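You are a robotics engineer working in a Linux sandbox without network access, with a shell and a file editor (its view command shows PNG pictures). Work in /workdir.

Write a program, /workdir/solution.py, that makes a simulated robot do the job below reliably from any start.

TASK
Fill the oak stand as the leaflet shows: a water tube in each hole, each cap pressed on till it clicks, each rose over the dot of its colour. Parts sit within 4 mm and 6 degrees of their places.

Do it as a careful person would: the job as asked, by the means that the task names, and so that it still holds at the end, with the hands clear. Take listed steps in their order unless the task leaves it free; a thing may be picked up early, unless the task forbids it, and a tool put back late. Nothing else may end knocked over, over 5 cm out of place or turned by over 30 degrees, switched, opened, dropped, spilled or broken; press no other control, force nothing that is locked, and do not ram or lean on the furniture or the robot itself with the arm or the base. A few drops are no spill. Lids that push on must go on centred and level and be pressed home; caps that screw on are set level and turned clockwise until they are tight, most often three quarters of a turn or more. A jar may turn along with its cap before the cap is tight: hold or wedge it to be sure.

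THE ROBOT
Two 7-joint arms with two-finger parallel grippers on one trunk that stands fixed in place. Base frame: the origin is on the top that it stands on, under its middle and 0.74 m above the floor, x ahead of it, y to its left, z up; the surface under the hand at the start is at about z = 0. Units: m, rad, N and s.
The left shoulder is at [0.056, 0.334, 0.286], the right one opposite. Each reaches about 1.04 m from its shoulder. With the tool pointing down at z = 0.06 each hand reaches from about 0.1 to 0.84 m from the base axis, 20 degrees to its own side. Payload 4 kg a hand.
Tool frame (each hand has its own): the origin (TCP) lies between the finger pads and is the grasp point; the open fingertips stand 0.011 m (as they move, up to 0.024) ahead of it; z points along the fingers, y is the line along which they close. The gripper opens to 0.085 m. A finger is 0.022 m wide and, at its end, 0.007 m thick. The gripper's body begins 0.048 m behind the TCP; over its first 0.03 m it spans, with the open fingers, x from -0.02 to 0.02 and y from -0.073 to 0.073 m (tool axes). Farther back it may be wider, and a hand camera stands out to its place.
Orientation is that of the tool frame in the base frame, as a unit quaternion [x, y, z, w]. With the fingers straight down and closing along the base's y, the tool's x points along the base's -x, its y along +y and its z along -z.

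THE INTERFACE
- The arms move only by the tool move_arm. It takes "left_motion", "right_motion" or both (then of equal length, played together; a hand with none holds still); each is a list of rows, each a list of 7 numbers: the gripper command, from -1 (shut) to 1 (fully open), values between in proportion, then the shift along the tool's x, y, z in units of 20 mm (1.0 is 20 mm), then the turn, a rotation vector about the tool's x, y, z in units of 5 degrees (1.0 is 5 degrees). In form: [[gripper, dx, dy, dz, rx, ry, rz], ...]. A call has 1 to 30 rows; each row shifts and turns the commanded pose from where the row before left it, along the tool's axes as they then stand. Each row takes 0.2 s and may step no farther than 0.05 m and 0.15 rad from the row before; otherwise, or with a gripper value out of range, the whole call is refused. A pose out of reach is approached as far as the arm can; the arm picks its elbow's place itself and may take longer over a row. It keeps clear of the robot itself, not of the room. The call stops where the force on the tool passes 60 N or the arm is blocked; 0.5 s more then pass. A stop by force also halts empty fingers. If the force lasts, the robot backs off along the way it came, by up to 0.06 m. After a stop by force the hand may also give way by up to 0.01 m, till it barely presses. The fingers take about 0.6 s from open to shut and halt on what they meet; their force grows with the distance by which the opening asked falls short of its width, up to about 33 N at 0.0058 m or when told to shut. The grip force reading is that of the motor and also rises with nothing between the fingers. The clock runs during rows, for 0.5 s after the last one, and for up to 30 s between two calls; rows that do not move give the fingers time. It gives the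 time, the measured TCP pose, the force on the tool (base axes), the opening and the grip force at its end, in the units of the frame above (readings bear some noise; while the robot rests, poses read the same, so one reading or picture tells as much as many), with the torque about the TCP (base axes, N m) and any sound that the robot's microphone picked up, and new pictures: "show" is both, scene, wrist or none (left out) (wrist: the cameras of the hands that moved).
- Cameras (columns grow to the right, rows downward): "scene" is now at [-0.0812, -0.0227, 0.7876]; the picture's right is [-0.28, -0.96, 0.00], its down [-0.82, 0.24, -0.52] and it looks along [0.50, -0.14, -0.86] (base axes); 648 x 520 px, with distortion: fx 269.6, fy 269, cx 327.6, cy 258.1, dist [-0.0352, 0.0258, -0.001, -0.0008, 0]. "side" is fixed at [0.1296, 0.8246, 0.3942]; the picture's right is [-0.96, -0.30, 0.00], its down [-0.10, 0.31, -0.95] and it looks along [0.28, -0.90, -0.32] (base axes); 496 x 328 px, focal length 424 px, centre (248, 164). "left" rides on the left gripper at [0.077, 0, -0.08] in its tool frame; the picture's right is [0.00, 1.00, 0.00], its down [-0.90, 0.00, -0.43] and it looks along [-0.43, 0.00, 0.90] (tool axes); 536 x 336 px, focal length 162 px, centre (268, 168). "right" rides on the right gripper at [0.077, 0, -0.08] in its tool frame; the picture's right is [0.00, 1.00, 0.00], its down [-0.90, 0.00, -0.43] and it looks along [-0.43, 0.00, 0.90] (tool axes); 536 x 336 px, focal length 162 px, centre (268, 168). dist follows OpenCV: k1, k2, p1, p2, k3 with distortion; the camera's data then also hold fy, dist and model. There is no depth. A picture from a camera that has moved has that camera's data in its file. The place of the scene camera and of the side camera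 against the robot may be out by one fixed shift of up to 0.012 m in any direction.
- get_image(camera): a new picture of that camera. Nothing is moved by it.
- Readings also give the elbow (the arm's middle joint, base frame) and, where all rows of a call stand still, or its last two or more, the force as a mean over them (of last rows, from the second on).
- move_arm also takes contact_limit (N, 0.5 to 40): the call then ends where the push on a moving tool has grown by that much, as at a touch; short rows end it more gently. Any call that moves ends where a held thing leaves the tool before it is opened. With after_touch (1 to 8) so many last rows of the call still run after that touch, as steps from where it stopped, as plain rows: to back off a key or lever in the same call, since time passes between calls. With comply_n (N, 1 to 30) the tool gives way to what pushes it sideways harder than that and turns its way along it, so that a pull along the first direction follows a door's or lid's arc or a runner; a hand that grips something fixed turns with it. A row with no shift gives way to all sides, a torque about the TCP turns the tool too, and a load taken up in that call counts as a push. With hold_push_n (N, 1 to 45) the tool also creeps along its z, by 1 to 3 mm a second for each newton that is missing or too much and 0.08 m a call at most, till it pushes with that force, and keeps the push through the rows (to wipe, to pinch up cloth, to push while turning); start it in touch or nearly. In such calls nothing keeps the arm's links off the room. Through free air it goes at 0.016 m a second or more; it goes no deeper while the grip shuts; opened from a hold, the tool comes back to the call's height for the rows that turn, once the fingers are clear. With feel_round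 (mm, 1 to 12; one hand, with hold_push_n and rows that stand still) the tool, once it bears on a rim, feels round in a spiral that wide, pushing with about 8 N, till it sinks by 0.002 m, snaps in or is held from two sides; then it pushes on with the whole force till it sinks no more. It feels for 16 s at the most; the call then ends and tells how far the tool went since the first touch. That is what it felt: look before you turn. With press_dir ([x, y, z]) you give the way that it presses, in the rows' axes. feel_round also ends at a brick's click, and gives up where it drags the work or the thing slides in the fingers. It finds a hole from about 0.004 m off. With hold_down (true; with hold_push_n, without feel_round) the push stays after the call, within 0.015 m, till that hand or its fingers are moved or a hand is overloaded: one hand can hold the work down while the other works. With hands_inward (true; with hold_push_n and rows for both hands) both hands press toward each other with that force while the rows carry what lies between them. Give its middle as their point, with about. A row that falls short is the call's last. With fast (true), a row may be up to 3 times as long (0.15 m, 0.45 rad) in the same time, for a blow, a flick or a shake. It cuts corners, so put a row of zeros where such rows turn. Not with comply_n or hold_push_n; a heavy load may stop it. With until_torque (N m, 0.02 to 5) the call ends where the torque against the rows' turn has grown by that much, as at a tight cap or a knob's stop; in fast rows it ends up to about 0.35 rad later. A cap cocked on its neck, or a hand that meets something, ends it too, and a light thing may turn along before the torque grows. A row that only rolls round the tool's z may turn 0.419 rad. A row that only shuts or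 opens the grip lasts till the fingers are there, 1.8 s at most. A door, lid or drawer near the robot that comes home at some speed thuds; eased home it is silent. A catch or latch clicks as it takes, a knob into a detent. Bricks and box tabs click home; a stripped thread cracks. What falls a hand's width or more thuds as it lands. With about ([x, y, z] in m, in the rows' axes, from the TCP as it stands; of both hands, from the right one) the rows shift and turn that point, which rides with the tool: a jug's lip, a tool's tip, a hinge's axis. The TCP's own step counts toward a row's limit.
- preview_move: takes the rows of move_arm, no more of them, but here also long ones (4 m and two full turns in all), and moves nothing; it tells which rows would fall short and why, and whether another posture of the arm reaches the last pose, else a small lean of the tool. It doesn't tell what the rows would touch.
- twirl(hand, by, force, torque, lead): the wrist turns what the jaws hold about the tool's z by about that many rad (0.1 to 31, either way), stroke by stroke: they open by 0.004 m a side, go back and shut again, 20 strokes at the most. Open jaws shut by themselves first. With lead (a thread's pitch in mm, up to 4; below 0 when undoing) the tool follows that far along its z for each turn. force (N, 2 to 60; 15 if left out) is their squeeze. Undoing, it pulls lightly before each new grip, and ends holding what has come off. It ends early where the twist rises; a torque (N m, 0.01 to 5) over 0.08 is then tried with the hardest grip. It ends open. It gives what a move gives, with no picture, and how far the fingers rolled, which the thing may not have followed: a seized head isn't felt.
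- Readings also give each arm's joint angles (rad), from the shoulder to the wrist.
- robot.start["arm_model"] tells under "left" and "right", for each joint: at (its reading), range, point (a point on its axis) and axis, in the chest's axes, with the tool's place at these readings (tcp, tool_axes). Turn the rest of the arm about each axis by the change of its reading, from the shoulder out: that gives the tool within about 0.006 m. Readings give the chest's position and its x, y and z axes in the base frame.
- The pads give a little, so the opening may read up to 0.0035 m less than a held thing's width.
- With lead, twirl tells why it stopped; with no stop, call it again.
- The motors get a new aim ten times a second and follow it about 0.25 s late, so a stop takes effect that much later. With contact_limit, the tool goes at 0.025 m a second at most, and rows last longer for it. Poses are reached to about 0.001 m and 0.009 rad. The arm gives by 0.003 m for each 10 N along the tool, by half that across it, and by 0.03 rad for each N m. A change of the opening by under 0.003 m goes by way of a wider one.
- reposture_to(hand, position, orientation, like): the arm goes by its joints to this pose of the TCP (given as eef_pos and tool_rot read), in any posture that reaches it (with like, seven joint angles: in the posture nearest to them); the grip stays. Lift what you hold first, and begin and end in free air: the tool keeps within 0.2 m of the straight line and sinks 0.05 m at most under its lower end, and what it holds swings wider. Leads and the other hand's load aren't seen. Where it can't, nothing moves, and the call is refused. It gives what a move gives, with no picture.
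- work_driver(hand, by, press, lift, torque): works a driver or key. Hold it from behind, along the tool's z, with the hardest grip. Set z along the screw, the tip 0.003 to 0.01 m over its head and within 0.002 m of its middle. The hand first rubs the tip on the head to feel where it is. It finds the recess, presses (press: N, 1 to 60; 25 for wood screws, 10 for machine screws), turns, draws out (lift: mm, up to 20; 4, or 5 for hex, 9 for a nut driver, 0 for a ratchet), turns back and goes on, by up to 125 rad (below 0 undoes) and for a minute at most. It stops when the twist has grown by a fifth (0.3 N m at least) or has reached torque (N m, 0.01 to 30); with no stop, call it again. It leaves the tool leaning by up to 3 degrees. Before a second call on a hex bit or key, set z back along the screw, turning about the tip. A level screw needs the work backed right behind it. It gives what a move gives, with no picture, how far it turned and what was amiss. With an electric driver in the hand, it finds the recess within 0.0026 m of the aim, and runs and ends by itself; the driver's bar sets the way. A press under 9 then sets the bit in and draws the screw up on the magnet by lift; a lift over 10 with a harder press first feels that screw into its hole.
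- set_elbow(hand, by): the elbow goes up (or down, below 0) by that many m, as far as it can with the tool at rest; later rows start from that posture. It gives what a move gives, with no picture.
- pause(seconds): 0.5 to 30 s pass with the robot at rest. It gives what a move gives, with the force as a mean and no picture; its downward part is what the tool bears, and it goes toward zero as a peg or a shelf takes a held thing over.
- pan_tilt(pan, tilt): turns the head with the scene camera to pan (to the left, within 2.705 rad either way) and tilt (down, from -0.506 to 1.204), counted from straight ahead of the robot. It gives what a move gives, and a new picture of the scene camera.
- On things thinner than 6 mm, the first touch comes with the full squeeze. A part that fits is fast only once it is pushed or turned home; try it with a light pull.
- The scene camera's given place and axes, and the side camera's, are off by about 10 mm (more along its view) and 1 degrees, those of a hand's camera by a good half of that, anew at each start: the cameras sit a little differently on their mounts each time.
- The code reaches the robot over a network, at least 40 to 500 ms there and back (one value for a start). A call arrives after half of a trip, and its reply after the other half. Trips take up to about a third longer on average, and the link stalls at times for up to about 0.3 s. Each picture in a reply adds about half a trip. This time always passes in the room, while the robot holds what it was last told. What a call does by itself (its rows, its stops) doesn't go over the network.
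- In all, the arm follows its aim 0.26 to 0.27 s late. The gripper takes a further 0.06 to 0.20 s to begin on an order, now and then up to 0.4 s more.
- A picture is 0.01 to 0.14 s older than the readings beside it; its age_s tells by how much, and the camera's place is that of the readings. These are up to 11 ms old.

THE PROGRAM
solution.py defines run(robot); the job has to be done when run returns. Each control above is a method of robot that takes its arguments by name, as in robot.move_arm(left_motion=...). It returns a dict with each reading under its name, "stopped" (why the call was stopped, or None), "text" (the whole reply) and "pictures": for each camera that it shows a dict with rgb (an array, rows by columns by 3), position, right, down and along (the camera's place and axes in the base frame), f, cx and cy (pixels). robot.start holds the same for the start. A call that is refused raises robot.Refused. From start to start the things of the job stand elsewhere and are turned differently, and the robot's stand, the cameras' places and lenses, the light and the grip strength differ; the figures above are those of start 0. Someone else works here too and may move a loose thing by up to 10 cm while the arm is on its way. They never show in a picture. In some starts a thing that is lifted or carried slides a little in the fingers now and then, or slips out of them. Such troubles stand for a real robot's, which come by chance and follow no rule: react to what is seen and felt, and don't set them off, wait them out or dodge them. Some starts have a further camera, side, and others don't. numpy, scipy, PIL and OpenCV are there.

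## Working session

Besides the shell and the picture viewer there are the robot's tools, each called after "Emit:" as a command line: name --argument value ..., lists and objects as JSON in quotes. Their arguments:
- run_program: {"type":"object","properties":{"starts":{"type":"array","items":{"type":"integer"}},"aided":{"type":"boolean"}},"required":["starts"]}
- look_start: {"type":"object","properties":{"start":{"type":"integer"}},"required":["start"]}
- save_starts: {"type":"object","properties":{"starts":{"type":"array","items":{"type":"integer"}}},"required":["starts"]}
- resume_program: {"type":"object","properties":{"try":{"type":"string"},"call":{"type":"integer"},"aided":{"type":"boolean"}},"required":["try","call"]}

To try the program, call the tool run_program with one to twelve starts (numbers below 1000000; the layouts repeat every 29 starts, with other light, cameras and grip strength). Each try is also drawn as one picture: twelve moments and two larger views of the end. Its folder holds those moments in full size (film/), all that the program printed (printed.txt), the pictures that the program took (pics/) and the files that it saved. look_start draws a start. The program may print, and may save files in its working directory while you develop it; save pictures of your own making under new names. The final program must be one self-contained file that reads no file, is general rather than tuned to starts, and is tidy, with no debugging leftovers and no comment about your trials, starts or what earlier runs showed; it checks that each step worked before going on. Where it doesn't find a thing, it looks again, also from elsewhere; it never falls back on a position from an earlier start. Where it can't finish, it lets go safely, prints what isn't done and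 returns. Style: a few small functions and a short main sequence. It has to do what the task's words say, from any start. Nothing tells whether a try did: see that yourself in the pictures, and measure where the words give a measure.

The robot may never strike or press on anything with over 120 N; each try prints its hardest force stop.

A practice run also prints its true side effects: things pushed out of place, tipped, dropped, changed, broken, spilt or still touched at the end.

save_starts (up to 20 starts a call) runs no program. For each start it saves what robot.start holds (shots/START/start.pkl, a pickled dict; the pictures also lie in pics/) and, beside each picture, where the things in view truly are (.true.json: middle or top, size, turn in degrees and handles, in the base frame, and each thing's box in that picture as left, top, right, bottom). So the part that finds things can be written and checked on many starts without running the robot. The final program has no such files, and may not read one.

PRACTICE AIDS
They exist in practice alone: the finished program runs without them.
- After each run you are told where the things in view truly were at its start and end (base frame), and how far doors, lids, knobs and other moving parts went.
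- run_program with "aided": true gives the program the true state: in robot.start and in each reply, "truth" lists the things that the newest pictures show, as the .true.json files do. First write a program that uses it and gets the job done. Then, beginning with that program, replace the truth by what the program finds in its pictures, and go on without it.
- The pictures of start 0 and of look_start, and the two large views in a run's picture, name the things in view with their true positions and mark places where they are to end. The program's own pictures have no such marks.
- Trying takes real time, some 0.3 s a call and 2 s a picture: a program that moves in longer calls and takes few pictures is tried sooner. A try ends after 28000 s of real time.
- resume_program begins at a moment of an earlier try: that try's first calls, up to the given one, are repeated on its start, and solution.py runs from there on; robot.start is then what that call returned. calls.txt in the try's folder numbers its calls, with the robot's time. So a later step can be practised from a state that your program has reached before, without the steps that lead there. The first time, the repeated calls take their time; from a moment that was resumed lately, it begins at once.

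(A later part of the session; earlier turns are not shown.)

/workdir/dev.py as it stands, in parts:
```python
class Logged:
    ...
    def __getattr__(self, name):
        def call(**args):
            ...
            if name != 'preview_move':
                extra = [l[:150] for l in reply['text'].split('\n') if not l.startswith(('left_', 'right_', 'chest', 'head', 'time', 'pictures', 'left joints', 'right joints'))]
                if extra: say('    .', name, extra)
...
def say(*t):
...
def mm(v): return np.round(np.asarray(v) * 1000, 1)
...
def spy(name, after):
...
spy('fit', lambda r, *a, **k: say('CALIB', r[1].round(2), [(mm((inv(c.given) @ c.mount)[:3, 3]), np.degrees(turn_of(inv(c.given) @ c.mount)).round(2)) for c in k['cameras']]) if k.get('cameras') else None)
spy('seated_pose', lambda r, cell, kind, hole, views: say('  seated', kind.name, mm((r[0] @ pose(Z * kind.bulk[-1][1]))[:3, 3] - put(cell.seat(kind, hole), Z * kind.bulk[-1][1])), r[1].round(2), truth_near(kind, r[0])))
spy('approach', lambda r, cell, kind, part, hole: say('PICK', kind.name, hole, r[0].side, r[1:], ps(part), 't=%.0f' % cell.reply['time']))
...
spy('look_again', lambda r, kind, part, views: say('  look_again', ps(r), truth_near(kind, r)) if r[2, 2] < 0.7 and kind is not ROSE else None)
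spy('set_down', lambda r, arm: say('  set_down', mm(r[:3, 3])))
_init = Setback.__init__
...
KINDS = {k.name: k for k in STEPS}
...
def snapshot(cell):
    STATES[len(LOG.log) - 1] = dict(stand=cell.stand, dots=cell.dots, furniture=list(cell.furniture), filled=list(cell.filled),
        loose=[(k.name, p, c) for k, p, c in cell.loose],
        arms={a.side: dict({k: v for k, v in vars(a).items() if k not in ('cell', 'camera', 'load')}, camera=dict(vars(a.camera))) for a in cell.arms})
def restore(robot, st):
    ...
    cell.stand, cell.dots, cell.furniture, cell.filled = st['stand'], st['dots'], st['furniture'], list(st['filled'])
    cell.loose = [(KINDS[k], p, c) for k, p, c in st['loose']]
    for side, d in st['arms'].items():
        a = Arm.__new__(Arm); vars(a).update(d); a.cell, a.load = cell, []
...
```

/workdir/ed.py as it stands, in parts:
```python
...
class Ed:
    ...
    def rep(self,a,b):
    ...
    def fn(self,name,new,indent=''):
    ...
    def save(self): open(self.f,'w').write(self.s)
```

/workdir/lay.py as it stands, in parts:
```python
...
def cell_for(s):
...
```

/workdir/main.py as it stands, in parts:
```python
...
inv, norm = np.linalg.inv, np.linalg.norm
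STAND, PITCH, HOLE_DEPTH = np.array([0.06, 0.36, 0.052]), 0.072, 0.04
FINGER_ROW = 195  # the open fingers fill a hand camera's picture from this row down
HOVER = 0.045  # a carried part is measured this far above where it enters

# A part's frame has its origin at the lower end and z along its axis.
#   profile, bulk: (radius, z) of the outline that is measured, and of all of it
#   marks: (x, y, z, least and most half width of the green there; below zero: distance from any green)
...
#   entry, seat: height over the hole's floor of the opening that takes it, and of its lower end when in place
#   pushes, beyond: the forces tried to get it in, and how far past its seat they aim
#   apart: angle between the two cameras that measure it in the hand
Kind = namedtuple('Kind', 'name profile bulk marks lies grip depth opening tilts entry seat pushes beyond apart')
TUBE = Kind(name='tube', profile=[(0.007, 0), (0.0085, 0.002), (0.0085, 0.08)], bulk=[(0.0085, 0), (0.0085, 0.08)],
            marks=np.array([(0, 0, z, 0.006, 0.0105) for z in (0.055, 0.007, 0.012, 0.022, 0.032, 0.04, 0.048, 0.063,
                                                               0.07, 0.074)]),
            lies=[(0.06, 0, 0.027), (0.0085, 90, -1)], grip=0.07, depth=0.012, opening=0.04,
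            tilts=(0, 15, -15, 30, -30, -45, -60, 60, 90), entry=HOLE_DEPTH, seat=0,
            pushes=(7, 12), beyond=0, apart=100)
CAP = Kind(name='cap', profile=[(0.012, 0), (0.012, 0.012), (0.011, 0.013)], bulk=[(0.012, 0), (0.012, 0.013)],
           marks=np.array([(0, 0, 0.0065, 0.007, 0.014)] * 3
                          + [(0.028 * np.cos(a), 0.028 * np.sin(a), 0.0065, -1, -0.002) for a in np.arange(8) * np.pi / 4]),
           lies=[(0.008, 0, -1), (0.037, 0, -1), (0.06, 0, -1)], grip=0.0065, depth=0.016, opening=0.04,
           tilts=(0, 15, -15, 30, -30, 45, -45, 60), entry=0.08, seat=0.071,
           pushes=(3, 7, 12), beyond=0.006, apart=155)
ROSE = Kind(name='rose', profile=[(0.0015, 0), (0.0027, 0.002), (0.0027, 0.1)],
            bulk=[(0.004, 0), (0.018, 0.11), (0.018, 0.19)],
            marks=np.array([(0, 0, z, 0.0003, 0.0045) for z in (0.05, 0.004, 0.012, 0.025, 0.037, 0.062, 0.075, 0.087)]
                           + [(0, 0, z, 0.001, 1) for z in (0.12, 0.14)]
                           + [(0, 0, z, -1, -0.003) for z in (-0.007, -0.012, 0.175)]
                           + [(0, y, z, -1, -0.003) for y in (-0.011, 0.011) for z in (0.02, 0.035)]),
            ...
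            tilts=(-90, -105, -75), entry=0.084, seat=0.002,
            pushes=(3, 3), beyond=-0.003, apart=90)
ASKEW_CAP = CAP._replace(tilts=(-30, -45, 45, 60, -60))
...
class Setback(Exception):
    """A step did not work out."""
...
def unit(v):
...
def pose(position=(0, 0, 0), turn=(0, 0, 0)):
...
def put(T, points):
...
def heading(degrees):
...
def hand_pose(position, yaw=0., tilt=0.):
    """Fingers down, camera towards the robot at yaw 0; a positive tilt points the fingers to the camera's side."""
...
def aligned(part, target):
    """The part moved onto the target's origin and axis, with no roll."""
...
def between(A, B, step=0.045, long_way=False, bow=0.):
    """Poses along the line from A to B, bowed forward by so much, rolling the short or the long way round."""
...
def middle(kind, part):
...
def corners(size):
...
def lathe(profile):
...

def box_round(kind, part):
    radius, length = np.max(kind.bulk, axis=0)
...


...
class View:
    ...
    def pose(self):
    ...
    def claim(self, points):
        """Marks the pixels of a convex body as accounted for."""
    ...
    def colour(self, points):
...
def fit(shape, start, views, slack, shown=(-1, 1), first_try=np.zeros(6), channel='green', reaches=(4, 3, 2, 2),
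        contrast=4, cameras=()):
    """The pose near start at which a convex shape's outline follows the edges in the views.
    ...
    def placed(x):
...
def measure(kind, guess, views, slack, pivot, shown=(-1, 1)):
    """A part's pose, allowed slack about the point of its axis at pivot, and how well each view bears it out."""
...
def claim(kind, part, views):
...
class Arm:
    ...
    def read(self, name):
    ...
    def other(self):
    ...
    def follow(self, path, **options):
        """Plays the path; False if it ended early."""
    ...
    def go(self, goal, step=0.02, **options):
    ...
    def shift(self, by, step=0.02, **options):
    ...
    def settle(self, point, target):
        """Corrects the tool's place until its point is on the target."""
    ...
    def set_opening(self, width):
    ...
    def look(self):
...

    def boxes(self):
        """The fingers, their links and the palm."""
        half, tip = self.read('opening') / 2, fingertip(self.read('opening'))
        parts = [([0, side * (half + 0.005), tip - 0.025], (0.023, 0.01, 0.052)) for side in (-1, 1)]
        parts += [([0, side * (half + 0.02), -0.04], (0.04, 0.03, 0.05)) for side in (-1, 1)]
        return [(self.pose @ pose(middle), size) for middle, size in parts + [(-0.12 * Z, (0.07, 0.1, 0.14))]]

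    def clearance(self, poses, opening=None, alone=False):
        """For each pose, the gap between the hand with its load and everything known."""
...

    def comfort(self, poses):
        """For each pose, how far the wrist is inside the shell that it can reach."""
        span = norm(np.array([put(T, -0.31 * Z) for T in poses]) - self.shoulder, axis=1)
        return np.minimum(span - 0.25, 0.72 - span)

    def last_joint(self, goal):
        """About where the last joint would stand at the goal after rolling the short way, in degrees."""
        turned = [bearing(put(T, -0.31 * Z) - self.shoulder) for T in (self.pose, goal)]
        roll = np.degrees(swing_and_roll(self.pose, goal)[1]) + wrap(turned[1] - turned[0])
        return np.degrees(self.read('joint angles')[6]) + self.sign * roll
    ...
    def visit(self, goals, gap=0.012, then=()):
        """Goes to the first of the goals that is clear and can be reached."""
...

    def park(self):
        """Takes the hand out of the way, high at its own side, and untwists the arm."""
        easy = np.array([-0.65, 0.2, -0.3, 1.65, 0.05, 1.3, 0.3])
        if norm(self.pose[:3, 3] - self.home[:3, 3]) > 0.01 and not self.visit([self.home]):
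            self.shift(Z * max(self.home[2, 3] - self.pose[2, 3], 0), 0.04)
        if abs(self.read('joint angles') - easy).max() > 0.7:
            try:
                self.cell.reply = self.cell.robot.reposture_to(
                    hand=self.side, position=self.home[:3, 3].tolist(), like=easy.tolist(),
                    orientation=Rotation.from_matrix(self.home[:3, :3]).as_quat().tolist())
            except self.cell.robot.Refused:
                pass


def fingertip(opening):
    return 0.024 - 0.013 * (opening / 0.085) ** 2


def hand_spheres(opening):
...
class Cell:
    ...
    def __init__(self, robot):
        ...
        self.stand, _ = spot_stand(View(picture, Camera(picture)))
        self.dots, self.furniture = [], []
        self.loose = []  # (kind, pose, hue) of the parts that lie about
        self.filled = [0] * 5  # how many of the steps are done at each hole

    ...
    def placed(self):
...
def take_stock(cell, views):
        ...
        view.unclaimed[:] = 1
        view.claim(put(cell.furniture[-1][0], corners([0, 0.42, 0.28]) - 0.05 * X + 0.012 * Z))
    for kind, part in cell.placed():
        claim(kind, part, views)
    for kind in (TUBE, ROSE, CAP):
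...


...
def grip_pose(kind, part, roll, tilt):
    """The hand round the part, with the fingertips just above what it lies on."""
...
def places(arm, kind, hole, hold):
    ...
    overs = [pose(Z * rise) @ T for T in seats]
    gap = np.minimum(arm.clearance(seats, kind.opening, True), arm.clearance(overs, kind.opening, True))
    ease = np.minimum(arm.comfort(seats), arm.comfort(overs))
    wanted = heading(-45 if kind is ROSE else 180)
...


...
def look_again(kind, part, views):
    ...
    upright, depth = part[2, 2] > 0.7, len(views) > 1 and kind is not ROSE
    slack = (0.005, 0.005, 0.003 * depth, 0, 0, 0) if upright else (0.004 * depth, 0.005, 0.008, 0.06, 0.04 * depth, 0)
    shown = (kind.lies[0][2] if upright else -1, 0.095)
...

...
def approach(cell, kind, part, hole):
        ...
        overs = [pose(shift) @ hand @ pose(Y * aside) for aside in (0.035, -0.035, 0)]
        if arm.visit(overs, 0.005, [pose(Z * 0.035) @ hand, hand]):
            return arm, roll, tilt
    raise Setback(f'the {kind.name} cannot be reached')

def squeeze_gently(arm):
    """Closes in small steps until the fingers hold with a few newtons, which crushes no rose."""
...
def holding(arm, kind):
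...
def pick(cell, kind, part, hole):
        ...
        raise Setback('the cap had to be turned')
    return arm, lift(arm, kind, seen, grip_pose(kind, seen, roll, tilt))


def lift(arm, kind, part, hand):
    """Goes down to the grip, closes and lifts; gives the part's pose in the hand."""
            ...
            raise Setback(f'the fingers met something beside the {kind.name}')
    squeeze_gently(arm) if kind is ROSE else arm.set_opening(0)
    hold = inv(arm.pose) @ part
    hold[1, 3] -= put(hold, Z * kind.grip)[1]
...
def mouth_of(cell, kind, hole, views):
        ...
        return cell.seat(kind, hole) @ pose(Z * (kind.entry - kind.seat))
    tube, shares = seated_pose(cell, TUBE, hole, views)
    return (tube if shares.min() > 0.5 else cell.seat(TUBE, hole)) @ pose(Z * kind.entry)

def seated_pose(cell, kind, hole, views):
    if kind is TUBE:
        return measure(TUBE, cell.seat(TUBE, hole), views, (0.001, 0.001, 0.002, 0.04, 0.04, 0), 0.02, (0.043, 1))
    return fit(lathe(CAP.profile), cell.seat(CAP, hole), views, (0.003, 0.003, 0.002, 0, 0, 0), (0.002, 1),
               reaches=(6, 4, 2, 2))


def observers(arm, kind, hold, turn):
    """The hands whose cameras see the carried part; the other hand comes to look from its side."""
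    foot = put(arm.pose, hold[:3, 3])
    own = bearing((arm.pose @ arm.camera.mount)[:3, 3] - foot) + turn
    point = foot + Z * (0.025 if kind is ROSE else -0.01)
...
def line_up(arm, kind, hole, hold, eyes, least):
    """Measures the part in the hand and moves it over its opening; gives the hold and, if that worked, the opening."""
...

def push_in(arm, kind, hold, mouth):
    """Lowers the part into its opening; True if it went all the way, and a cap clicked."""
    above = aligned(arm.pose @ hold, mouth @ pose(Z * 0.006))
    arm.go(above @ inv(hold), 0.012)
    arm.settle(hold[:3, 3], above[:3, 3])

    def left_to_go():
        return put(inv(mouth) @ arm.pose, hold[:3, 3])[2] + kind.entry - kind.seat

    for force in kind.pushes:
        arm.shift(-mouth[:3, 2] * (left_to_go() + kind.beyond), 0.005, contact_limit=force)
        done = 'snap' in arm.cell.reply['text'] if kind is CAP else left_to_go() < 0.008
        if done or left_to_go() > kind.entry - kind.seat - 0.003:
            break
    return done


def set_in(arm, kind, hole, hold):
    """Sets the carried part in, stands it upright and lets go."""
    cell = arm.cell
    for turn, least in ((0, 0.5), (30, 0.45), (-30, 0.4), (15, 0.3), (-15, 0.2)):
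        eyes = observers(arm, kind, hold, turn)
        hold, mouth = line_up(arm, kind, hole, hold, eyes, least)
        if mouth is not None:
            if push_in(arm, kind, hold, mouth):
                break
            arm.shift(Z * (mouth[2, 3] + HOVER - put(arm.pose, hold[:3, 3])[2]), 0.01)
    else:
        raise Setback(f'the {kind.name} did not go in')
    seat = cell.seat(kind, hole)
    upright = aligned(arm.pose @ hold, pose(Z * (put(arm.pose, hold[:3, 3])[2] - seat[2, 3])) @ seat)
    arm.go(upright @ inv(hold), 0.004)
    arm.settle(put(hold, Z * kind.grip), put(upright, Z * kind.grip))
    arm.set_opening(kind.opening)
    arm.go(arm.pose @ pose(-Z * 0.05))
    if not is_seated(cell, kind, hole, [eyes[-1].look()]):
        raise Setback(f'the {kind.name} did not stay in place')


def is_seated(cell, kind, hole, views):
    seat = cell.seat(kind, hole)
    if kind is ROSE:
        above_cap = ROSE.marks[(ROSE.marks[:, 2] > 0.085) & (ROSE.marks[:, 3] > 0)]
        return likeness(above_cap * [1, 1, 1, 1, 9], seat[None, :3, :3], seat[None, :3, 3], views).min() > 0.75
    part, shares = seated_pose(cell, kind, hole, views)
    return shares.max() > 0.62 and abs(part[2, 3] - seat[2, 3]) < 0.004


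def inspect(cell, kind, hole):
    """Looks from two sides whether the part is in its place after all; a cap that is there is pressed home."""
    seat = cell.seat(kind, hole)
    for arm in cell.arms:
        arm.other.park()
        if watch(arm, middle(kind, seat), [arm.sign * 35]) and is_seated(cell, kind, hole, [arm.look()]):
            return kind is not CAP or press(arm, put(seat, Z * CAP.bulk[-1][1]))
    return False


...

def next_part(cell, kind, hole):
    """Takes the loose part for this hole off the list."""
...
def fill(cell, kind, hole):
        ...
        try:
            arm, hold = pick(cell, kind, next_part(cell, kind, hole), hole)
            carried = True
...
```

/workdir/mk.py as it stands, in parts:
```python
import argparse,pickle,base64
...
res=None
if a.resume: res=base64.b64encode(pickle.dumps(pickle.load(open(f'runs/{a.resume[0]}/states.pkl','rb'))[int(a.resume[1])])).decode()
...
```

View /workdir/v/a.png

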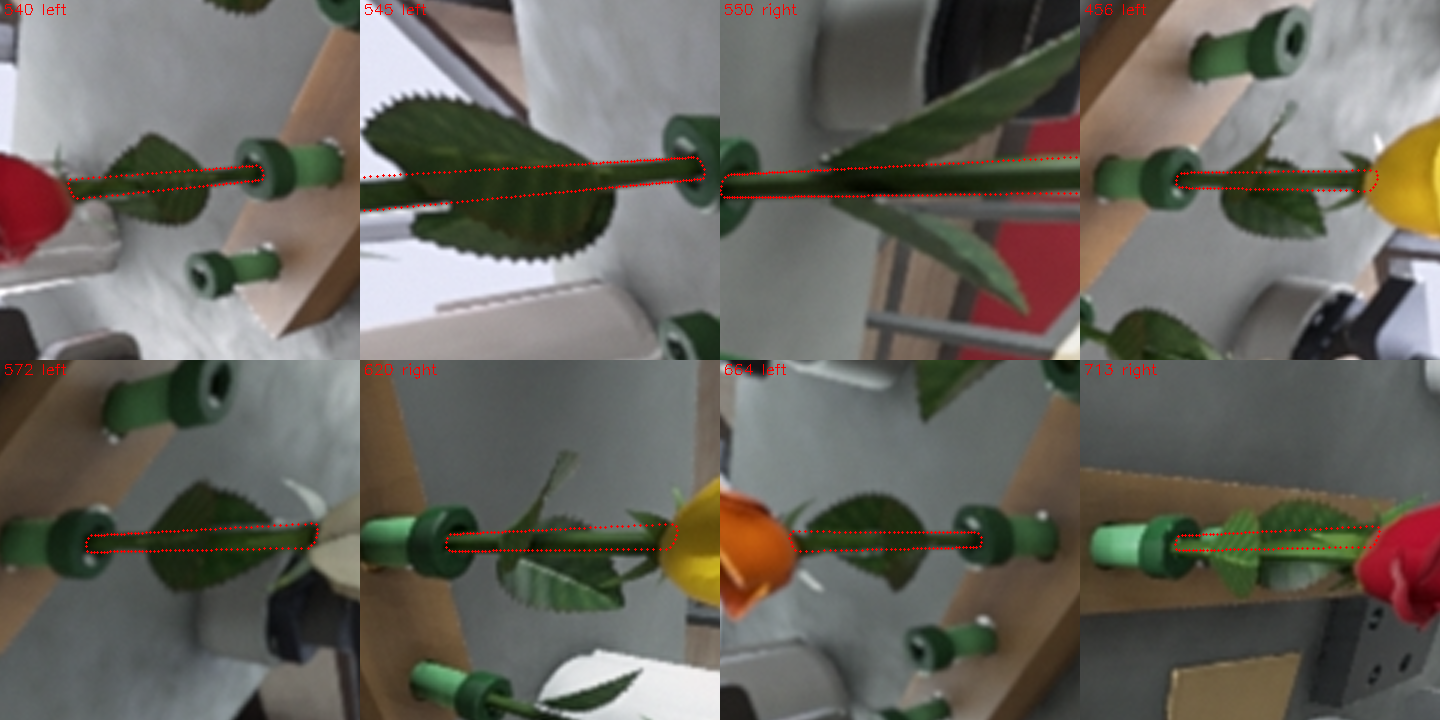

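```bash
cd /workdir && cp main.py old/main_030.py && python3 - <<'E'
from ed import Ed
e=Ed()
e.rep("#   pushes, beyond: the forces tried to get it in, and how far past its seat they aim","#   push, beyond: the force that ends the way in, and how far past its seat that aims")
e.rep("entry seat pushes beyond","entry seat push beyond")
e.rep("pushes=(7, 12), beyond=0","push=7, beyond=0")
e.rep("pushes=(3, 7, 12), beyond","push=3, beyond")
e.rep("pushes=(3, 3), beyond","push=3, beyond")
e.rep("tilts=(0, 15, -15, 30, -30, 45, -45, 60), entry=0.08","tilts=(0, 7, -7, 15, -15, 30, -30, 45, -45, 60), entry=0.08")
e.rep("""HOVER = 0.045  # a carried part is measured this far above where it enters
""","""HOVER = 0.045  # a carried part is measured this far above where it enters
LEEWAY = 0.008  # the fingers open this much wider to let go than to grip
ROSE_SQUEEZE = 10  # N; twice as much crushes a rose
""")
e.fn('box_round','''def box_round(kind, part, margin=0.):
    radius, length = np.max(kind.bulk, axis=0) + margin
    return part @ pose(Z * length / 2), (2 * radius, 2 * radius, length)
''')
e.fn('comfort','''    def comfort(self, poses):
        """For each pose, how far the wrist is inside the shell that it can reach, and from its sharpest bend."""
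        line = np.array([put(T, -0.31 * Z) for T in poses]) - self.shoulder
        span, along = norm(line, axis=1), unit(line)
        elbow = 0.421 * np.cos(np.arccos(np.clip((span ** 2 + 0.0786) / (0.842 * span), -1, 1)) - [[0], [np.pi / 2]])
        forearm = unit(line - (elbow[0] * along.T + elbow[1] * unit(Z - along * along[:, 2:]).T).T)
        bend = np.degrees(np.arccos(np.clip((forearm * np.array(poses)[:, :3, 2]).sum(1), -1, 1)))
        return np.min([span - 0.25, 0.72 - span, (125 - bend) * 0.002], axis=0)
''','    ')
e.fn('park','''    def park(self):
        """Takes the hand out of the way, high at its own side, and untwists the arm."""
        easy = np.array([-0.65, 0.2, -0.3, 1.65, 0.05, 1.3, 0.3])
        if not self.go_home():
            self.other.go_home()
            if not self.go_home():
                self.shift(Z * max(self.home[2, 3] - self.pose[2, 3], 0), 0.04)
        if abs(self.read('joint angles') - easy).max() > 0.7 and self.pose[2, 3] > 0.3:
            try:
                self.cell.reply = self.cell.robot.reposture_to(
                    hand=self.side, position=self.home[:3, 3].tolist(), like=easy.tolist(),
                    orientation=Rotation.from_matrix(self.home[:3, :3]).as_quat().tolist())
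            except self.cell.robot.Refused:
                pass

    def go_home(self):
        return norm(self.pose[:3, 3] - self.home[:3, 3]) < 0.01 or self.visit([self.home])
''','    ')
e.rep("""        self.dots, self.furniture = [], []
""","""        self.dots, self.furniture = [], []
        self.strength = 33.  # of the hardest grip
""")
e.rep("""    def boxes(self):
        table, stand = (pose(-Z / 2), (4, 4, 1)), (self.stand @ pose(-Z * STAND[2] / 2), STAND)
        wall = (pose(self.stand[:3, 3] + X * 0.99), (1, 4, 4))
        robot = [(pose(Z / 2), (0.09, 0.08, 1)), (pose([0.02, 0, 0.11]), (0.1, 0.05, 0.06))]
        robot += [(pose(arm.shoulder * [1, 1, 0.5]), (0.085, 0.085, 0.4)) for arm in self.arms]
        parts = [box_round(*item[:2]) for item in self.placed() + self.loose]
        return [table, stand, wall] + robot + self.furniture + parts
""","""    def far_corner(self):
        \"\"\"The corner of the table that a potted plant takes up.\"\"\"
        return self.stand @ pose([0.4, -0.58, 0.05]), (0.14, 0.17, 0.22)

    def boxes(self):
        table, stand = (pose(-Z / 2), (4, 4, 1)), (self.stand @ pose(-Z * STAND[2] / 2), STAND)
        wall = (pose(self.stand[:3, 3] + X * 0.99), (1, 4, 4))
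        robot = [(pose(Z * 0.04), (0.095, 0.095, 0.08)), (pose([-0.04, 0, 0.095]), (0.21, 0.056, 0.045)),
                 (pose(Z * 0.11, -Y * 0.26) @ pose(Z * 0.35), (0.05, 0.05, 0.7))]
        robot += [(pose(arm.shoulder * [1, 1, 0.5]), (0.085, 0.085, 0.4)) for arm in self.arms]
        parts = [box_round(kind, part, 0.008 * (kind is ROSE)) for kind, part in self.placed()]
        parts += [box_round(kind, part) for kind, part, _ in self.loose]
        return [table, stand, wall, self.far_corner()] + robot + self.furniture + parts
""")
e.rep("""        view.claim(put(cell.furniture[-1][0], corners([0, 0.42, 0.28]) - 0.05 * X + 0.012 * Z))
""","""        view.claim(put(cell.furniture[-1][0], corners([0, 0.42, 0.28]) - 0.05 * X + 0.012 * Z))
        view.claim(put(cell.far_corner()[0], corners([0.07, 0.12, 0.17])))
""")
e.rep("""    gap = np.minimum(arm.clearance(seats, kind.opening, True), arm.clearance(overs, kind.opening, True))
""","""    gap = np.minimum(*(arm.clearance(poses, kind.opening + LEEWAY, True) for poses in (seats, overs)))
""")
e.rep("(0.005, 0.005, 0.003 * depth, 0, 0, 0) if upright","(0.005, 0.005, 0.0015 * depth, 0, 0, 0) if upright")
e.rep("""        if arm.visit(overs, 0.005, [pose(Z * 0.035) @ hand, hand]):
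""","""        near = pose(Z * 0.035) @ hand
        overs = [over for over in overs if arm.clearance(between(over, near, 0.02), kind.opening).min() > 0]
        if arm.visit(overs, 0.005, [near, hand]):
""")
e.fn('squeeze_gently','''def close_on(arm, kind, hole):
    """Grips hard, but a rose's head only in one stroke to a little under its width, which goes with its colour."""
    cell = arm.cell
    if kind is not ROSE:
        arm.set_opening(0)
        cell.strength = arm.read('grip_force') if holding(arm, kind) else cell.strength
        return
    white, purple = norm(cell.dots[hole]) < 0.5, cell.dots[hole][2] > 0.3
    width = 0.0401 if white else 0.034 if purple else 0.0378
    for less in (0, 0.0015, 0.003):
        arm.set_opening(kind.opening)
        arm.set_opening(width - less - 0.0058 * ROSE_SQUEEZE / cell.strength)
        if arm.read('grip_force') > ROSE_SQUEEZE / 2:
            break
''')
e.rep("lift(arm, kind, seen, grip_pose(kind, seen, roll, tilt))","lift(arm, kind, hole, seen, grip_pose(kind, seen, roll, tilt))")
e.rep("def lift(arm, kind, part, hand):","def lift(arm, kind, hole, part, hand):")
e.rep("    squeeze_gently(arm) if kind is ROSE else arm.set_opening(0)\n","    close_on(arm, kind, hole)\n")
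e.fn('seated_pose','''def seated_pose(cell, kind, hole, views):
    """The pose of a part that is at its seat, and how well each view bears it out."""
    seat = cell.seat(kind, hole)
    if kind is TUBE:
        return measure(TUBE, seat, views, (0.001, 0.001, 0.002, 0.04, 0.04, 0), 0.02, (0.043, 1))
    if kind is CAP:
        return fit(lathe(CAP.profile), seat, views, (0.003, 0.003, 0.002, 0, 0, 0), (0.002, 1), reaches=(6, 4, 2, 2))
    stem, shares = fit(lathe([(0.0027, 0.06), (0.0027, 0.13)]), seat @ pose(Z * 0.02), views,
                       (0.001, 0.001, 0, 0.05, 0.05, 0), (0.067, 0.088), reaches=(12, 8, 5, 3, 2, 2))
    return stem @ pose(-Z * 0.02), shares
''')
e.fn('push_in','''def push_in(arm, kind, hold, mouth):
    """Lowers the part into its opening, feeling round if it bears on the rim; True if it went in, a cap with a click."""
    above, down = aligned(arm.pose @ hold, mouth @ pose(Z * 0.006)), -mouth[:3, 2]
    arm.go(above @ inv(hold), 0.012)
    arm.settle(hold[:3, 3], above[:3, 3])

    def left_to_go():
        return put(inv(mouth) @ arm.pose, hold[:3, 3])[2] + kind.entry - kind.seat

    def is_in():
        return 'snap' in arm.cell.reply['text'] if kind is CAP else left_to_go() < 0.008

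    arm.shift(down * (left_to_go() + kind.beyond), 0.005, contact_limit=kind.push)
    if not is_in() and kind is not ROSE and holding(arm, kind):
        arm.follow([arm.pose] * 2, hold_push_n=12, feel_round=3, press_dir=(down @ arm.pose[:3, :3]).tolist())
    return is_in()
''')
e.fn('set_in','''def set_in(arm, kind, hole, hold):
    """Sets the carried part in, lets go and checks that it stays."""
    cell = arm.cell
    for turn, least in ((0, 0.5), (30, 0.45), (-30, 0.4), (15, 0.3), (-15, 0.2)):
        eyes = observers(arm, kind, hold, turn)
        hold, mouth = line_up(arm, kind, hole, hold, eyes, least)
        if mouth is not None:
            if push_in(arm, kind, hold, mouth) and (kind is not ROSE or is_seated(cell, kind, hole, eyes)):
                break
            arm.shift(Z * (mouth[2, 3] + HOVER - put(arm.pose, hold[:3, 3])[2]), 0.01)
    else:
        raise Setback(f'the {kind.name} did not go in')
    release(arm, kind, hole, hold)
    if kind is ROSE:
        straighten(arm, hole, hold, eyes)
    arm.shift(Z * 0.05)
    if not is_seated(cell, kind, hole, eyes):
        raise Setback(f'the {kind.name} did not stay in place')


def release(arm, kind, hole, hold):
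    """Stands the part upright in the middle of its hole and opens the fingers."""
    seat = arm.cell.seat(kind, hole)
    upright = aligned(arm.pose @ hold, pose(Z * (put(arm.pose, hold[:3, 3])[2] - seat[2, 3])) @ seat)
    arm.go(upright @ inv(hold), 0.004)
    arm.settle(put(hold, Z * kind.grip), put(upright, Z * kind.grip))
    arm.set_opening(kind.opening + LEEWAY)
    arm.load = []


def straighten(arm, hole, hold, eyes):
    """Takes a rose that has sunk to one side between the open fingers and stands it up again."""
    for _ in range(3):
        rose, shares = seated_pose(arm.cell, ROSE, hole, [eye.look() for eye in eyes])
        if shares.min() < 0.5 or norm(middle(ROSE, rose) - middle(ROSE, arm.cell.seat(ROSE, hole))) < 0.0033:
            break
        rose = aligned(arm.pose @ hold, rose)
        arm.go(rose @ inv(hold), 0.004)
        close_on(arm, ROSE, hole)
        hold = inv(arm.pose) @ rose
        arm.shift(Z * 0.002)
        release(arm, ROSE, hole, hold)
''')
e.fn('is_seated','''def is_seated(cell, kind, hole, eyes):
    part, shares = seated_pose(cell, kind, hole, [eye.look() for eye in eyes])
    return shares.max() > 0.62 and abs(part[2, 3] - cell.seat(kind, hole)[2, 3]) < 0.004
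''')
e.rep("is_seated(cell, kind, hole, [arm.look()]):","is_seated(cell, kind, hole, [arm]):")
e.fn('next_part','''def next_part(cell, kind, hole, attempt):
    """Takes a loose part for this hole off the list, another one at each attempt."""
    fitting = [k for k, (other, _, colour) in enumerate(cell.loose)
               if other is kind and (colour is None or norm(cell.dots - colour, axis=1).argmin() == hole)]
    if not fitting:
        raise Setback(f'no {kind.name} was seen')
    return cell.loose.pop(fitting[attempt % len(fitting)])[1]
''')
e.rep("next_part(cell, kind, hole), hole)","next_part(cell, kind, hole, attempt), hole)")
e.save()
d=Ed('dev.py')
d.rep("filled=list(cell.filled),\n","filled=list(cell.filled), strength=cell.strength,\n")
d.rep("    cell.loose = [(KINDS[k], p, c) for k, p, c in st['loose']]\n","    cell.loose = [(KINDS[k], p, c) for k, p, c in st['loose']]; cell.strength = st.get('strength', 36)\n")
d.rep("say('  seated', kind.name, mm((r[0] @ pose(Z * kind.bulk[-1][1]))[:3, 3] - put(cell.seat(kind, hole), Z * kind.bulk[-1][1]))","say('  seated', kind.name, mm(put(r[0], Z * min(kind.bulk[-1][1], 0.095)) - put(cell.seat(kind, hole), Z * min(kind.bulk[-1][1], 0.095)))")
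d.rep("extra = [l[:150]","extra = [l[:260]")
d.rep("spy('set_down',","spy('close_on', lambda r, arm, kind, hole: kind is ROSE and say('  closed', mm(arm.opening), mm(arm.read('opening')), arm.read('grip_force')))\nspy('set_down',")
d.save()
E
cat > offs.py <<'E'

_mouth = mouth_of
RND = np.random.default_rng(1)
def mouth_of(cell, kind, hole, views):
    off = 0.0028 * heading(RND.uniform(0, 360)); say('  offset', mm(off))
    return pose(off) @ _mouth(cell, kind, hole, views)
E
python3 - <<'E'
from lay import *
cell=cell_for(1); T=np.array([hand_pose([0.2,0.08,0.3],60,-90),hand_pose([0.3,0.1,0.1],0,0)])
print(cell.left.comfort(T), cell.right.comfort(list(T)))
E
(for p in "0 1 2 3 4 5 6 7 8 9 10 11 12 13" "14 15 16 17 18 19 20 21 22 23 24 25 26 27 28"; do OMP_NUM_THREADS=1 python3 feas.py $p & done; wait) | sort -n | awk 'NF>4'; python3 mk.py --extra offs.py --stop 10 --max 3
```

```text
[0.01 0.1 ] [-0.1   0.15]
3 [268 -25] cap4 [219, 104] n=39 r(0, 0) gap 4.9
8 [108 -78] rose1 [437, -156] n=2 r(10, -75) gap 5.1
9 [ 166 -129] cap2 [211, 25] n=20 l(0, 0) gap 2.3
16 [ 213 -131] cap0 [170, -144] n=10 l(0, -7) gap 1.0
22 [ 264 -176] cap3 [309, -115] n=20 l(0, 0) gap 0.6
```

Emit:
run_program --starts '[9,22]' --aided true

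```text
start 9: the program ran to its end; ended at 992 s after 422 calls; force stops 0; side effects: none; picture: runs/031_start9/film.png
truly, at the start (base frame, m): water tube middle [0.229, 0.291, 0.045], turned -94.0 degrees; single rose middle [0.261, -0.454, 0.027], turned -101.0 degrees; water tube middle [0.225, 0.235, 0.045], turned -94.0 degrees; single rose middle [0.304, -0.232, 0.026], turned -94.0 degrees; water tube middle [0.221, 0.18, 0.045], turned -94.0 degrees; single rose middle [0.246, -0.527, 0.027], turned -100.0 degrees; water tube middle [0.283, 0.259, 0.045], turned -94.0 degrees; single rose middle [0.289, -0.311, 0.027], turned -103.0 degrees; water tube middle [0.279, 0.204, 0.045], turned -94.0 degrees; single rose middle [0.275, -0.382, 0.029], turned -98.0 degrees; pierced cap middle [0.341, 0.215, 0.007], turned 27.0 degrees; pierced cap middle [0.116, -0.022, 0.007], turned 74.0 degrees; pierced cap middle [0.211, 0.025, 0.007], turned 92.0 degrees; pierced cap middle [0.072, 0.167, 0.007], turned -45.0 degrees; pierced cap middle [0.337, -0.143, 0.007], turned -34.0 degrees; leaflet middle [0.52, 0.096, 0.133], turned -88.0 degrees
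truly, at the end (base frame, m): water tube middle [0.065, -0.099, 0.008], turned -63.0 degrees; single rose middle [0.261, -0.454, 0.027], turned -101.0 degrees; water tube middle [0.166, 0.014, 0.052], turned -59.0 degrees; single rose middle [0.304, -0.232, 0.026], turned -94.0 degrees; water tube middle [0.165, -0.274, 0.052], turned -20.0 degrees; single rose middle [0.246, -0.527, 0.027], turned -100.0 degrees; water tube middle [0.166, -0.202, 0.052], turned -120.0 degrees; single rose middle [0.289, -0.311, 0.027], turned -103.0 degrees; water tube middle [0.165, -0.13, 0.052], turned -110.0 degrees; single rose middle [0.275, -0.382, 0.029], turned -98.0 degrees; pierced cap middle [0.166, 0.014, 0.09], turned 24.0 degrees; pierced cap middle [0.116, -0.022, 0.007], turned 74.0 degrees; pierced cap middle [0.211, 0.025, 0.007], turned 92.0 degrees; pierced cap middle [0.072, 0.167, 0.007], turned -45.0 degrees; pierced cap middle [0.167, -0.056, 0.059], turned -20.0 degrees; cork mat middle [0.3, 0.0, 0.002], turned -90.0 degrees
hole 2: the cap did not go in
hole 2: the cap cannot be reached
hole 2: the cap is not where it was seen
stopped early

start 22: the program ran to its end; ended at 508 s after 291 calls; force stops 0; side effects: none; picture: runs/031_start22/film.png
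truly, at the start (base frame, m): water tube middle [0.334, 0.181, 0.045], turned -93.0 degrees; single rose middle [0.44, -0.523, 0.027], turned -80.0 degrees; water tube middle [0.332, 0.125, 0.045], turned -93.0 degrees; single rose middle [0.402, -0.299, 0.026], turned -73.0 degrees; water tube middle [0.329, 0.069, 0.045], turned -93.0 degrees; single rose middle [0.453, -0.596, 0.027], turned -79.0 degrees; water tube middle [0.389, 0.15, 0.045], turned -93.0 degrees; single rose middle [0.416, -0.378, 0.027], turned -82.0 degrees; water tube middle [0.386, 0.094, 0.045], turned -93.0 degrees; single rose middle [0.428, -0.45, 0.029], turned -77.0 degrees; pierced cap middle [0.34, 0.281, 0.007], turned 93.0 degrees; pierced cap middle [0.093, -0.056, 0.007], turned 85.0 degrees; pierced cap middle [0.251, 0.173, 0.007], turned 46.0 degrees; pierced cap middle [0.309, -0.115, 0.007], turned -15.0 degrees; pierced cap middle [0.476, 0.097, 0.007], turned -28.0 degrees; leaflet middle [0.616, -0.008, 0.133], turned -90.0 degrees
truly, at the end (base frame, m): water tube middle [0.265, -0.324, 0.052], turned -105.0 degrees; single rose middle [0.44, -0.523, 0.027], turned -80.0 degrees; water tube middle [0.266, -0.252, 0.052], turned -112.0 degrees; single rose middle [0.402, -0.299, 0.026], turned -73.0 degrees; water tube middle [0.265, -0.181, 0.052], turned -121.0 degrees; single rose middle [0.453, -0.596, 0.027], turned -79.0 degrees; water tube middle [0.266, -0.108, 0.052], turned -91.0 degrees; single rose middle [0.416, -0.378, 0.027], turned -82.0 degrees; water tube middle [0.266, -0.036, 0.052], turned -47.0 degrees; single rose middle [0.428, -0.45, 0.029], turned -77.0 degrees; pierced cap middle [0.34, 0.281, 0.007], turned 93.0 degrees; pierced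 cap middle [0.093, -0.056, 0.007], turned 85.0 degrees; pierced cap middle [0.251, 0.173, 0.007], turned 46.0 degrees; pierced cap middle [0.309, -0.115, 0.007], turned -15.0 degrees; pierced cap middle [0.476, 0.097, 0.007], turned -28.0 degrees; stem rest middle [0.435, -0.449, 0.018], turned -80.0 degrees
hole 1: the tube did not stay in place
hole 2: the tube did not stay in place
hole 5: the tube is not where it was seen
stopped early
```

```bash
cd /workdir; grep -v "carried\|watch\|STATE\|hollow" runs/031_start9/out.txt | awk '$1>60' | grep -v "as much as was asked" | cut -c1-330 | grep -v "measure tube.*lean 0.0@0" | head -120
```

```text
62 CALIB [0.   0.   0.96 1.   0.92 1.   0.77 0.98 1.   1.   1.   1.   0.4  1.   0.94 1.   1.   0.7 ] [(array([0.7, 1.3, 3.2]), array([ 0.3 , -0.16,  0.76])), (array([-1.6, -0.8,  1.1]), array([-0.42,  0.57,  0.13]))]
62 STOCK 6 t[223, 232, 45] t[228, 295, 45] t[280, 200, 45] t[280, 257, 45] t[218, 177, 45] r[289, -312, 26]3/0.01 r[277, -379, 26]4/0.05 r[264, -457, 26]0/0.21 r[249, -526, 26]2/0.07 r[307, -231, 26]1/0.05 c[343, 212, 8] c[333, -145, 8] c[73, 172, 8] c[113, -23, 8] c[208, 27, 8]
62 STAND [ 165.1 -129.7   52. ] lean 0.0@0 [[-0.03, 0.02, 0.01], [0.5, 0.3, -0.81], [0.74, -0.07, -0.67], [0.81, -0.47, -0.34], [-0.07, -0.67, 0.74]]
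67 PICK tube 0 right (330, 0) [222.5 232.5   5. ] lean 0.0@0 t=162
74   picked 15.9 41.9
80   measure tube [164.3  15.1  98.3] lean 0.8@-101 moved [0.3 0.2 0.8] turned 1.2 [0.68 0.86] err [-0.8  0.5  1.3] true tilt 0
80   offset [-2.8 -0.2  0. ]
82   push True foot [  1.    0.8 -39. ] F [-0.2, 0.1, 0.6]
88   measure tube [165.3  12.7  11.9] lean 0.6@129 moved [-0.1 -1.5 -0.1] turned 0.6 [1. 1.] err [ 0.   0.  -0.1] true tilt 0
88   seated tube [-0.5 -1.  -0.1] [1. 1.] err [ 0.   0.  -0.1] true tilt 0
88   is_seated True err [0.2 1.3 0. ] true tilt 0
92 PICK tube 1 right (0, 0) [227.5 295.    5. ] lean 0.0@0 t=212
99   picked 16.8 42.2
105   measure tube [165.7 -57.   97.1] lean 0.9@-87 moved [0.6 0.3 0.9] turned 0.6 [0.72 0.69] err [-0.2  0.3  0.1] true tilt 1
105   offset [ 2.7 -0.9  0. ]
111     . move_arm ['the right tool went since the first touch: [-0.0012, 0.001, -0.0357]', 'stopped in row 2 (right hand): it sank and bears again, or is held from two sides; the commanded pose is now the measured one']
111   push True foot [  0.    0.7 -39.2] F [0.0, 0.1, 1.1]
117   measure tube [163.9 -58.3  12.1] lean 0.5@-162 moved [-1.4 -0.7  0.1] turned 0.5 [1.   0.92] err [-0.4 -0.4  0.1] true tilt 0
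117   seated tube [-1.9 -0.9  0.1] [1.   0.92] err [-0.4 -0.4  0.1] true tilt 0
117   is_seated True err [1.2 0.3 0. ] true tilt 0
121 PICK tube 2 left (15, 0) [280. 200.   5.] lean 0.0@0 t=271
128   picked 15.7 41.8
134   measure tube [ 165.6 -133.2   96.8] lean 0.2@19 moved [-0.  -0.4  0.9] turned 0.3 [0.73 0.87] err [-1.3 -0.1  0.8] true tilt 0
134   offset [1.7 2.2 0. ]
138     . move_arm ['the left tool went since the first touch: [-0.0015, -0.0029, -0.0356]', 'stopped in row 2 (left hand): it sank and bears again, or is held from two sides; the commanded pose is now the measured one']
138   push True foot [ -2.3  -1.8 -39.3] F [0.2, -0.5, 1.8]
143   measure tube [ 163.8 -129.2   12. ] lean 1.2@-52 moved [-1.1  0.2 -0. ] turned 1.2 [0.86 0.98] err [-0.7  0.2 -0. ] true tilt 0
143   seated tube [-0.3 -0.8 -0. ] [0.86 0.98] err [-0.7  0.2 -0. ] true tilt 0
143   is_seated True err [0.1 0.3 0. ] true tilt 0
147 PICK tube 3 left (30, 15) [280.  257.5   5. ] lean 0.0@0 t=324
154   picked 16.7 42.0
160   measure tube [ 162.9 -202.    96.2] lean 1.7@0 moved [-0.3 -0.1 -0.2] turned 1.8 [0.76 0.71] err [-1.8  0.  -0.8] true tilt 0
160   offset [ 2.7 -0.9  0. ]
164     . move_arm ['the left tool went since the first touch: [-0.0038, 0.0003, -0.0398]', 'stopped in row 2 (left hand): it sank and bears again, or is held from two sides; the commanded pose is now the measured one']
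164   push True foot [ -5.2   0.1 -40.6] F [0.0, 0.0, 0.3]
169   measure tube [ 162.9 -204.5   13.1] lean 1.9@23 moved [-1.6 -2.6  1.1] turned 1.9 [0.62 0.83] err [-1.9 -2.   1.1] true tilt 0
169   seated tube [ 0.2 -1.8  1. ] [0.62 0.83] err [-1.9 -2.   1.1] true tilt 0
169   is_seated True err [-0.9  0.3  0. ] true tilt 0
173 PICK tube 4 left (0, 15) [217.5 177.5   5. ] lean 0.0@0 t=382
180   picked 16.6 41.8
189   measure tube [ 164.5 -272.9   98.8] lean 2.0@-12 moved [0.9 0.9 0.6] turned 2.0 [0.35 0.87] err [-1.1  0.8 -0.2] true tilt 1
193   measure tube [ 165.6 -274.5   99.2] lean 1.5@-5 moved [-0.1  0.1  0.9] turned 1.4 [0.64 0.8 ] err [-0.3 -0.6  0.2] true tilt 1
193   offset [-1.1  2.6  0. ]
196   push True foot [  0.1  -2.5 -37.2] F [0.2, -4.5, 1.8]
204   measure tube [ 163.8 -274.6   11.4] lean 0.7@-41 moved [-1.1 -1.  -0.6] turned 0.7 [1.   0.97] err [-0.8 -0.9 -0.6] true tilt 0
204   seated tube [-0.5 -1.5 -0.6] [1.   0.97] err [-0.8 -0.9 -0.6] true tilt 0
204   is_seated True err [0.1 0.3 0. ] true tilt 0
226 STOCK 6 r[279, -379, 26]4/0.03 r[291, -312, 26]3/0.00 r[261, -457, 26]0/0.20 r[297, -231, 26]1/0.08 r[241, -527, 26]2/0.07 c[338, 215, 8] c[333, -143, 8] c[70, 167, 8] c[113, -23, 8] c[213, 20, 8]
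228 PICK cap 0 right (0, 0) [337.5 215.    1.5] lean 0.0@0 t=495
229   measure cap [341.2 213.9   1.5] lean 0.0@0 moved [ 3.7 -1.1  0. ] turned 0.0 [0.98] err [ 0.2 -1.1  1. ] true tilt 0
231   measure cap [340.9 214.2   1.6] lean 0.0@0 moved [-0.4  0.3  0.1] turned 0.0 [0.93 1.  ] err [-0.1 -0.8  1.1] true tilt 0
235   picked 22.7 42.3
241   measure cap [165.2  13.4 134.5] lean 4.6@-177 moved [ 0.1 -0.4 -1.3] turned 4.6 [0.9  0.48] err [-0.3 -0.7 -0.1] true tilt 0
245   measure cap [164.8  13.6 134.8] lean 2.0@151 moved [-0.1 -0.2 -0.8] turned 2.0 [0.88 0.49] err [-0.4 -0.3  0.3] true tilt 0
245   offset [-2.5  1.3  0. ]
245   measure tube [166.1  13.1  11.7] lean 0.8@175 moved [ 0.6 -1.2 -0.3] turned 0.8 [1. 1.] err [ 0.6  0.1 -0.3] true tilt 0
245   seated tube [-0.2 -1.1 -0.3] [1. 1.] err [ 0.6  0.1 -0.3] true tilt 0
250     . move_arm ['the right tool went since the first touch: [0.0024, -0.0005, -0.0083]', 'heard: snap', 'stopped in row 2 (right hand): it sank and bears again, or is held from two sides; the commanded pose is now the measured one']
250   push True foot [ 2.   0.3 -8.6] F [-0.4, -0.2, 2.4]
255   seated cap [0.4 0.1 0.3] [0.9 1. ] err [-0.4  0.4 -0.2] true tilt 0
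255   is_seated True err [-0.8  0.3 -0.5] true tilt 0
259 PICK cap 1 left (0, 0) [ 332.5 -142.5    1.5] lean 0.0@0 t=561
260   measure cap [ 337.4 -143.     1.5] lean 0.0@0 moved [ 4.9 -0.5  0. ] turned 0.0 [0.93] err [ 0.4 -0.   1. ] true tilt 0
262   measure cap [ 337.1 -142.7    1. ] lean 0.0@0 moved [-0.3  0.4 -0.5] turned 0.0 [1.   0.95] err [0.1 0.3 0.5] true tilt 0
266   picked 23.2 41.9
272   measure cap [163.8 -57.  137.7] lean 1.2@-23 moved [-0.8  0.5  0.4] turned 1.2 [0.64 0.98] err [-0.1  1.   0.2] true tilt 0
272   offset [ 1.3 -2.5  0. ]
272   measure tube [163.7 -57.5  11.7] lean 0.6@-62 moved [-1.3 -0.  -0.3] turned 0.6 [1. 1.] err [-0.1  0.1 -0.3] true tilt 0
272   seated tube [-1.1 -0.5 -0.3] [1. 1.] err [-0.1  0.1 -0.3] true tilt 0
276     . move_arm ['the left tool went since the first touch: [-0.0009, 0.0019, -0.0004]']
276   push False foot [-1.   1.8 -0.1] F [-0.2, 0.4, 7.2]
281   measure cap [164.  -58.1 134.3] lean 1.4@9 moved [-0.3 -0.2  0.2] turned 1.3 [0.64 0.93] err [-0.8 -0.1  0.8] true tilt 1
281   offset [-2.4  1.5  0. ]
281   measure tube [164.7 -58.5  11.5] lean 0.5@-70 moved [-0.4 -0.9 -0.5] turned 0.5 [1. 1.] err [-0.2  0.2 -0.5] true tilt 0
281   seated tube [-0.2 -1.4 -0.5] [1. 1.] err [-0.2  0.2 -0.5] true tilt 0
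284     . move_arm ['the left tool went since the first touch: [0.0018, -0.0009, -0.0071]', 'stopped in row 2 (left hand): it sank and bears again, or is held from two sides; the commanded pose is now the measured one']
284   push False foot [ 2.1 -2.2 -6.9] F [0.7, 0.5, 1.5]
290   measure cap [166.3 -60.2 136.7] lean 12.5@-164 moved [ 0.6 -0.6  0.4] turned 13.0 [0.63 0.76] err [-0.  -0.5  0.1] true tilt 12
290   offset [-2.7 -0.9  0. ]
290   measure tube [165.2 -57.7  12. ] lean 0.0@-179 moved [ 0. -0.  0.] turned 0.0 [0. 0.] err [ -0.8 -71.7   0. ] true tilt 0
290   seated tube [-0. -0.  0.] [0. 0.] err [ -0.8 -71.7   0. ] true tilt 0
293   measure cap [163.2 -58.2 136.3] lean 0.8@154 moved [ 0.   0.3 -0.6] turned 0.4 [0.62 0.78] err [ 0.1 -0.2 -0.2] true tilt 1
293   offset [2.8 0.5 0. ]
293   measure tube [160.8 -57.9  12.5] lean 13.0@-0 moved [ 0.1 -0.2  0. ] turned 13.0 [0.26 0.02] err [  3.8 -71.9  -0.5] true tilt 0
293   seated tube [13.6 -0.2 -1.5] [0.26 0.02] err [  3.8 -71.9  -0.5] true tilt 0
297     . move_arm ['the left tool went since the first touch: [0.0026, -0.0011, -0.0002]']
297   push False foot [  3.5  -0.9 -39.2] F [-2.9, 3.5, 10.3]
302   measure cap [172.1 -58.5 134. ] lean 5.9@-34 moved [-0.2 -0.   0.3] turned 5.2 [0.63 0.96] err [-0.4  0.1  0.5] true tilt 1
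302   offset [ 0.1 -2.8  0. ]
302   measure tube [165.2 -57.7  12. ] lean 0.0@-113 moved [ 0. -0. -0.] turned 0.0 [0. 0.] err [ -0.8 -71.7  -0. ] true tilt 0
302   seated tube [ 0. -0. -0.] [0. 0.] err [ -0.8 -71.7  -0. ] true tilt 0
305   measure cap [165.8 -60.9 137.7] lean 4.2@146 moved [-0.1  0.1  0.1] turned 4.3 [0.6 1. ] err [-0.6  0.4  0.2] true tilt 5
305   offset [-2.7 -0.7  0. ]
305   measure tube [165.2 -57.7  12. ] lean 0.0@-133 moved [ 0. -0.  0.] turned 0.0 [0. 0.] err [ -0.8 -71.7   0. ] true tilt 0
305   seated tube [-0. -0.  0.] [0. 0.] err [ -0.8 -71.7   0. ] true tilt 0
308   measure cap [162.9 -58.1 137.1] lean 3.9@-45 moved [ 0.1 -0.2 -0. ] turned 3.8 [0.62 0.98] err [ 0.2 -0.4  0.6] true tilt 1
308   offset [-1.3  2.5  0. ]
308   measure tube [163.5 -56.7  12.4] lean 6.0@-33 moved [ 0.1 -0.2  0.3] turned 6.0 [0.26 0.  ] err [ 2.  71.   0.1] true tilt 0
308   seated tube [ 5.4 -3.6 -0.1] [0.26 0.  ] err [ 2.  71.   0.1] true tilt 0
314     . move_arm ['the left tool went since the first touch: [0.0098, -0.0069, -0.0003]']
314   push False foot [  9.8  -6.8 -39. ] F [-0.4, 4.6, 7.2]
319   measure cap [174.3 -63.8 135.9] lean 3.6@123 moved [0.1 0.3 0.1] turned 3.7 [0.7 1. ] err [0.1 0.5 0.3] true tilt 5
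319   offset [ 0.7 -2.7  0. ]
319   measure tube [165.2 -57.7  12. ] lean 0.0@-179 moved [ 0. -0.  0.] turned 0.0 [0. 0.] err [ -0.8 -71.7   0. ] true tilt 0
319   seated tube [-0. -0.  0.] [0. 0.] err [ -0.8 -71.7   0. ] true tilt 0
322   measure cap [164.7 -59.5 135.9] lean 1.6@14 moved [-0.   0.1  0. ] turned 1.5 [0.64 1.  ] err [-0.1  0.5  0.4] true tilt 1
322   offset [-0.9  2.6  0. ]
322   measure tube [164.1 -55.5  20. ] lean 7.7@-62 moved [ 0.1 -0.2  7.8] turned 7.7 [0.26 0.06] err [ 1.6 69.8  7.6] true tilt 0
322   seated tube [ 3.9 -7.3  7.3] [0.26 0.06] err [ 1.6 69.8  7.6] true tilt 0
326     . move_arm ['the left tool went since the first touch: [-0.0005, 0.001, -0.0005]']
326   push False foot [ -0.    0.5 -39.3] F [-4.1, 3.8, 9.3]
327 SETBACK the cap did not go in
330   set_down [168.8 -55.1  98.9]
335   seated cap [-0.   0.1 -0. ] [0.02] err [-1.8 -1.6 30.5] true tilt 0
335   is_seated False err [-1.8 -1.7 30.5] true tilt 0
341   seated cap [0. 0. 0.] [0.] err [-1.8 -1.7 30.5] true tilt 0
341   is_seated False err [-1.8 -1.7 30.5] true tilt 0
363 STOCK 6 r[305, -231, 26]1/0.03 r[274, -379, 26]4/0.03 r[291, -312, 26]3/0.01 r[261, -457, 26]0/0.19 r[249, -526, 26]2/0.06 c[70, 165, 8] c[115, -25, 8] c[210, 22, 8] c[83, -88, 8]
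367 PICK cap 1 left (180, 0) [115.  -25.    1.5] lean 0.0@0 t=851
368   measure cap [116.8 -22.5   1.5] lean 0.0@0 moved [1.8 2.5 0. ] turned 0.0 [0.57] err [ 0.8 -0.5  1. ] true tilt 0
```

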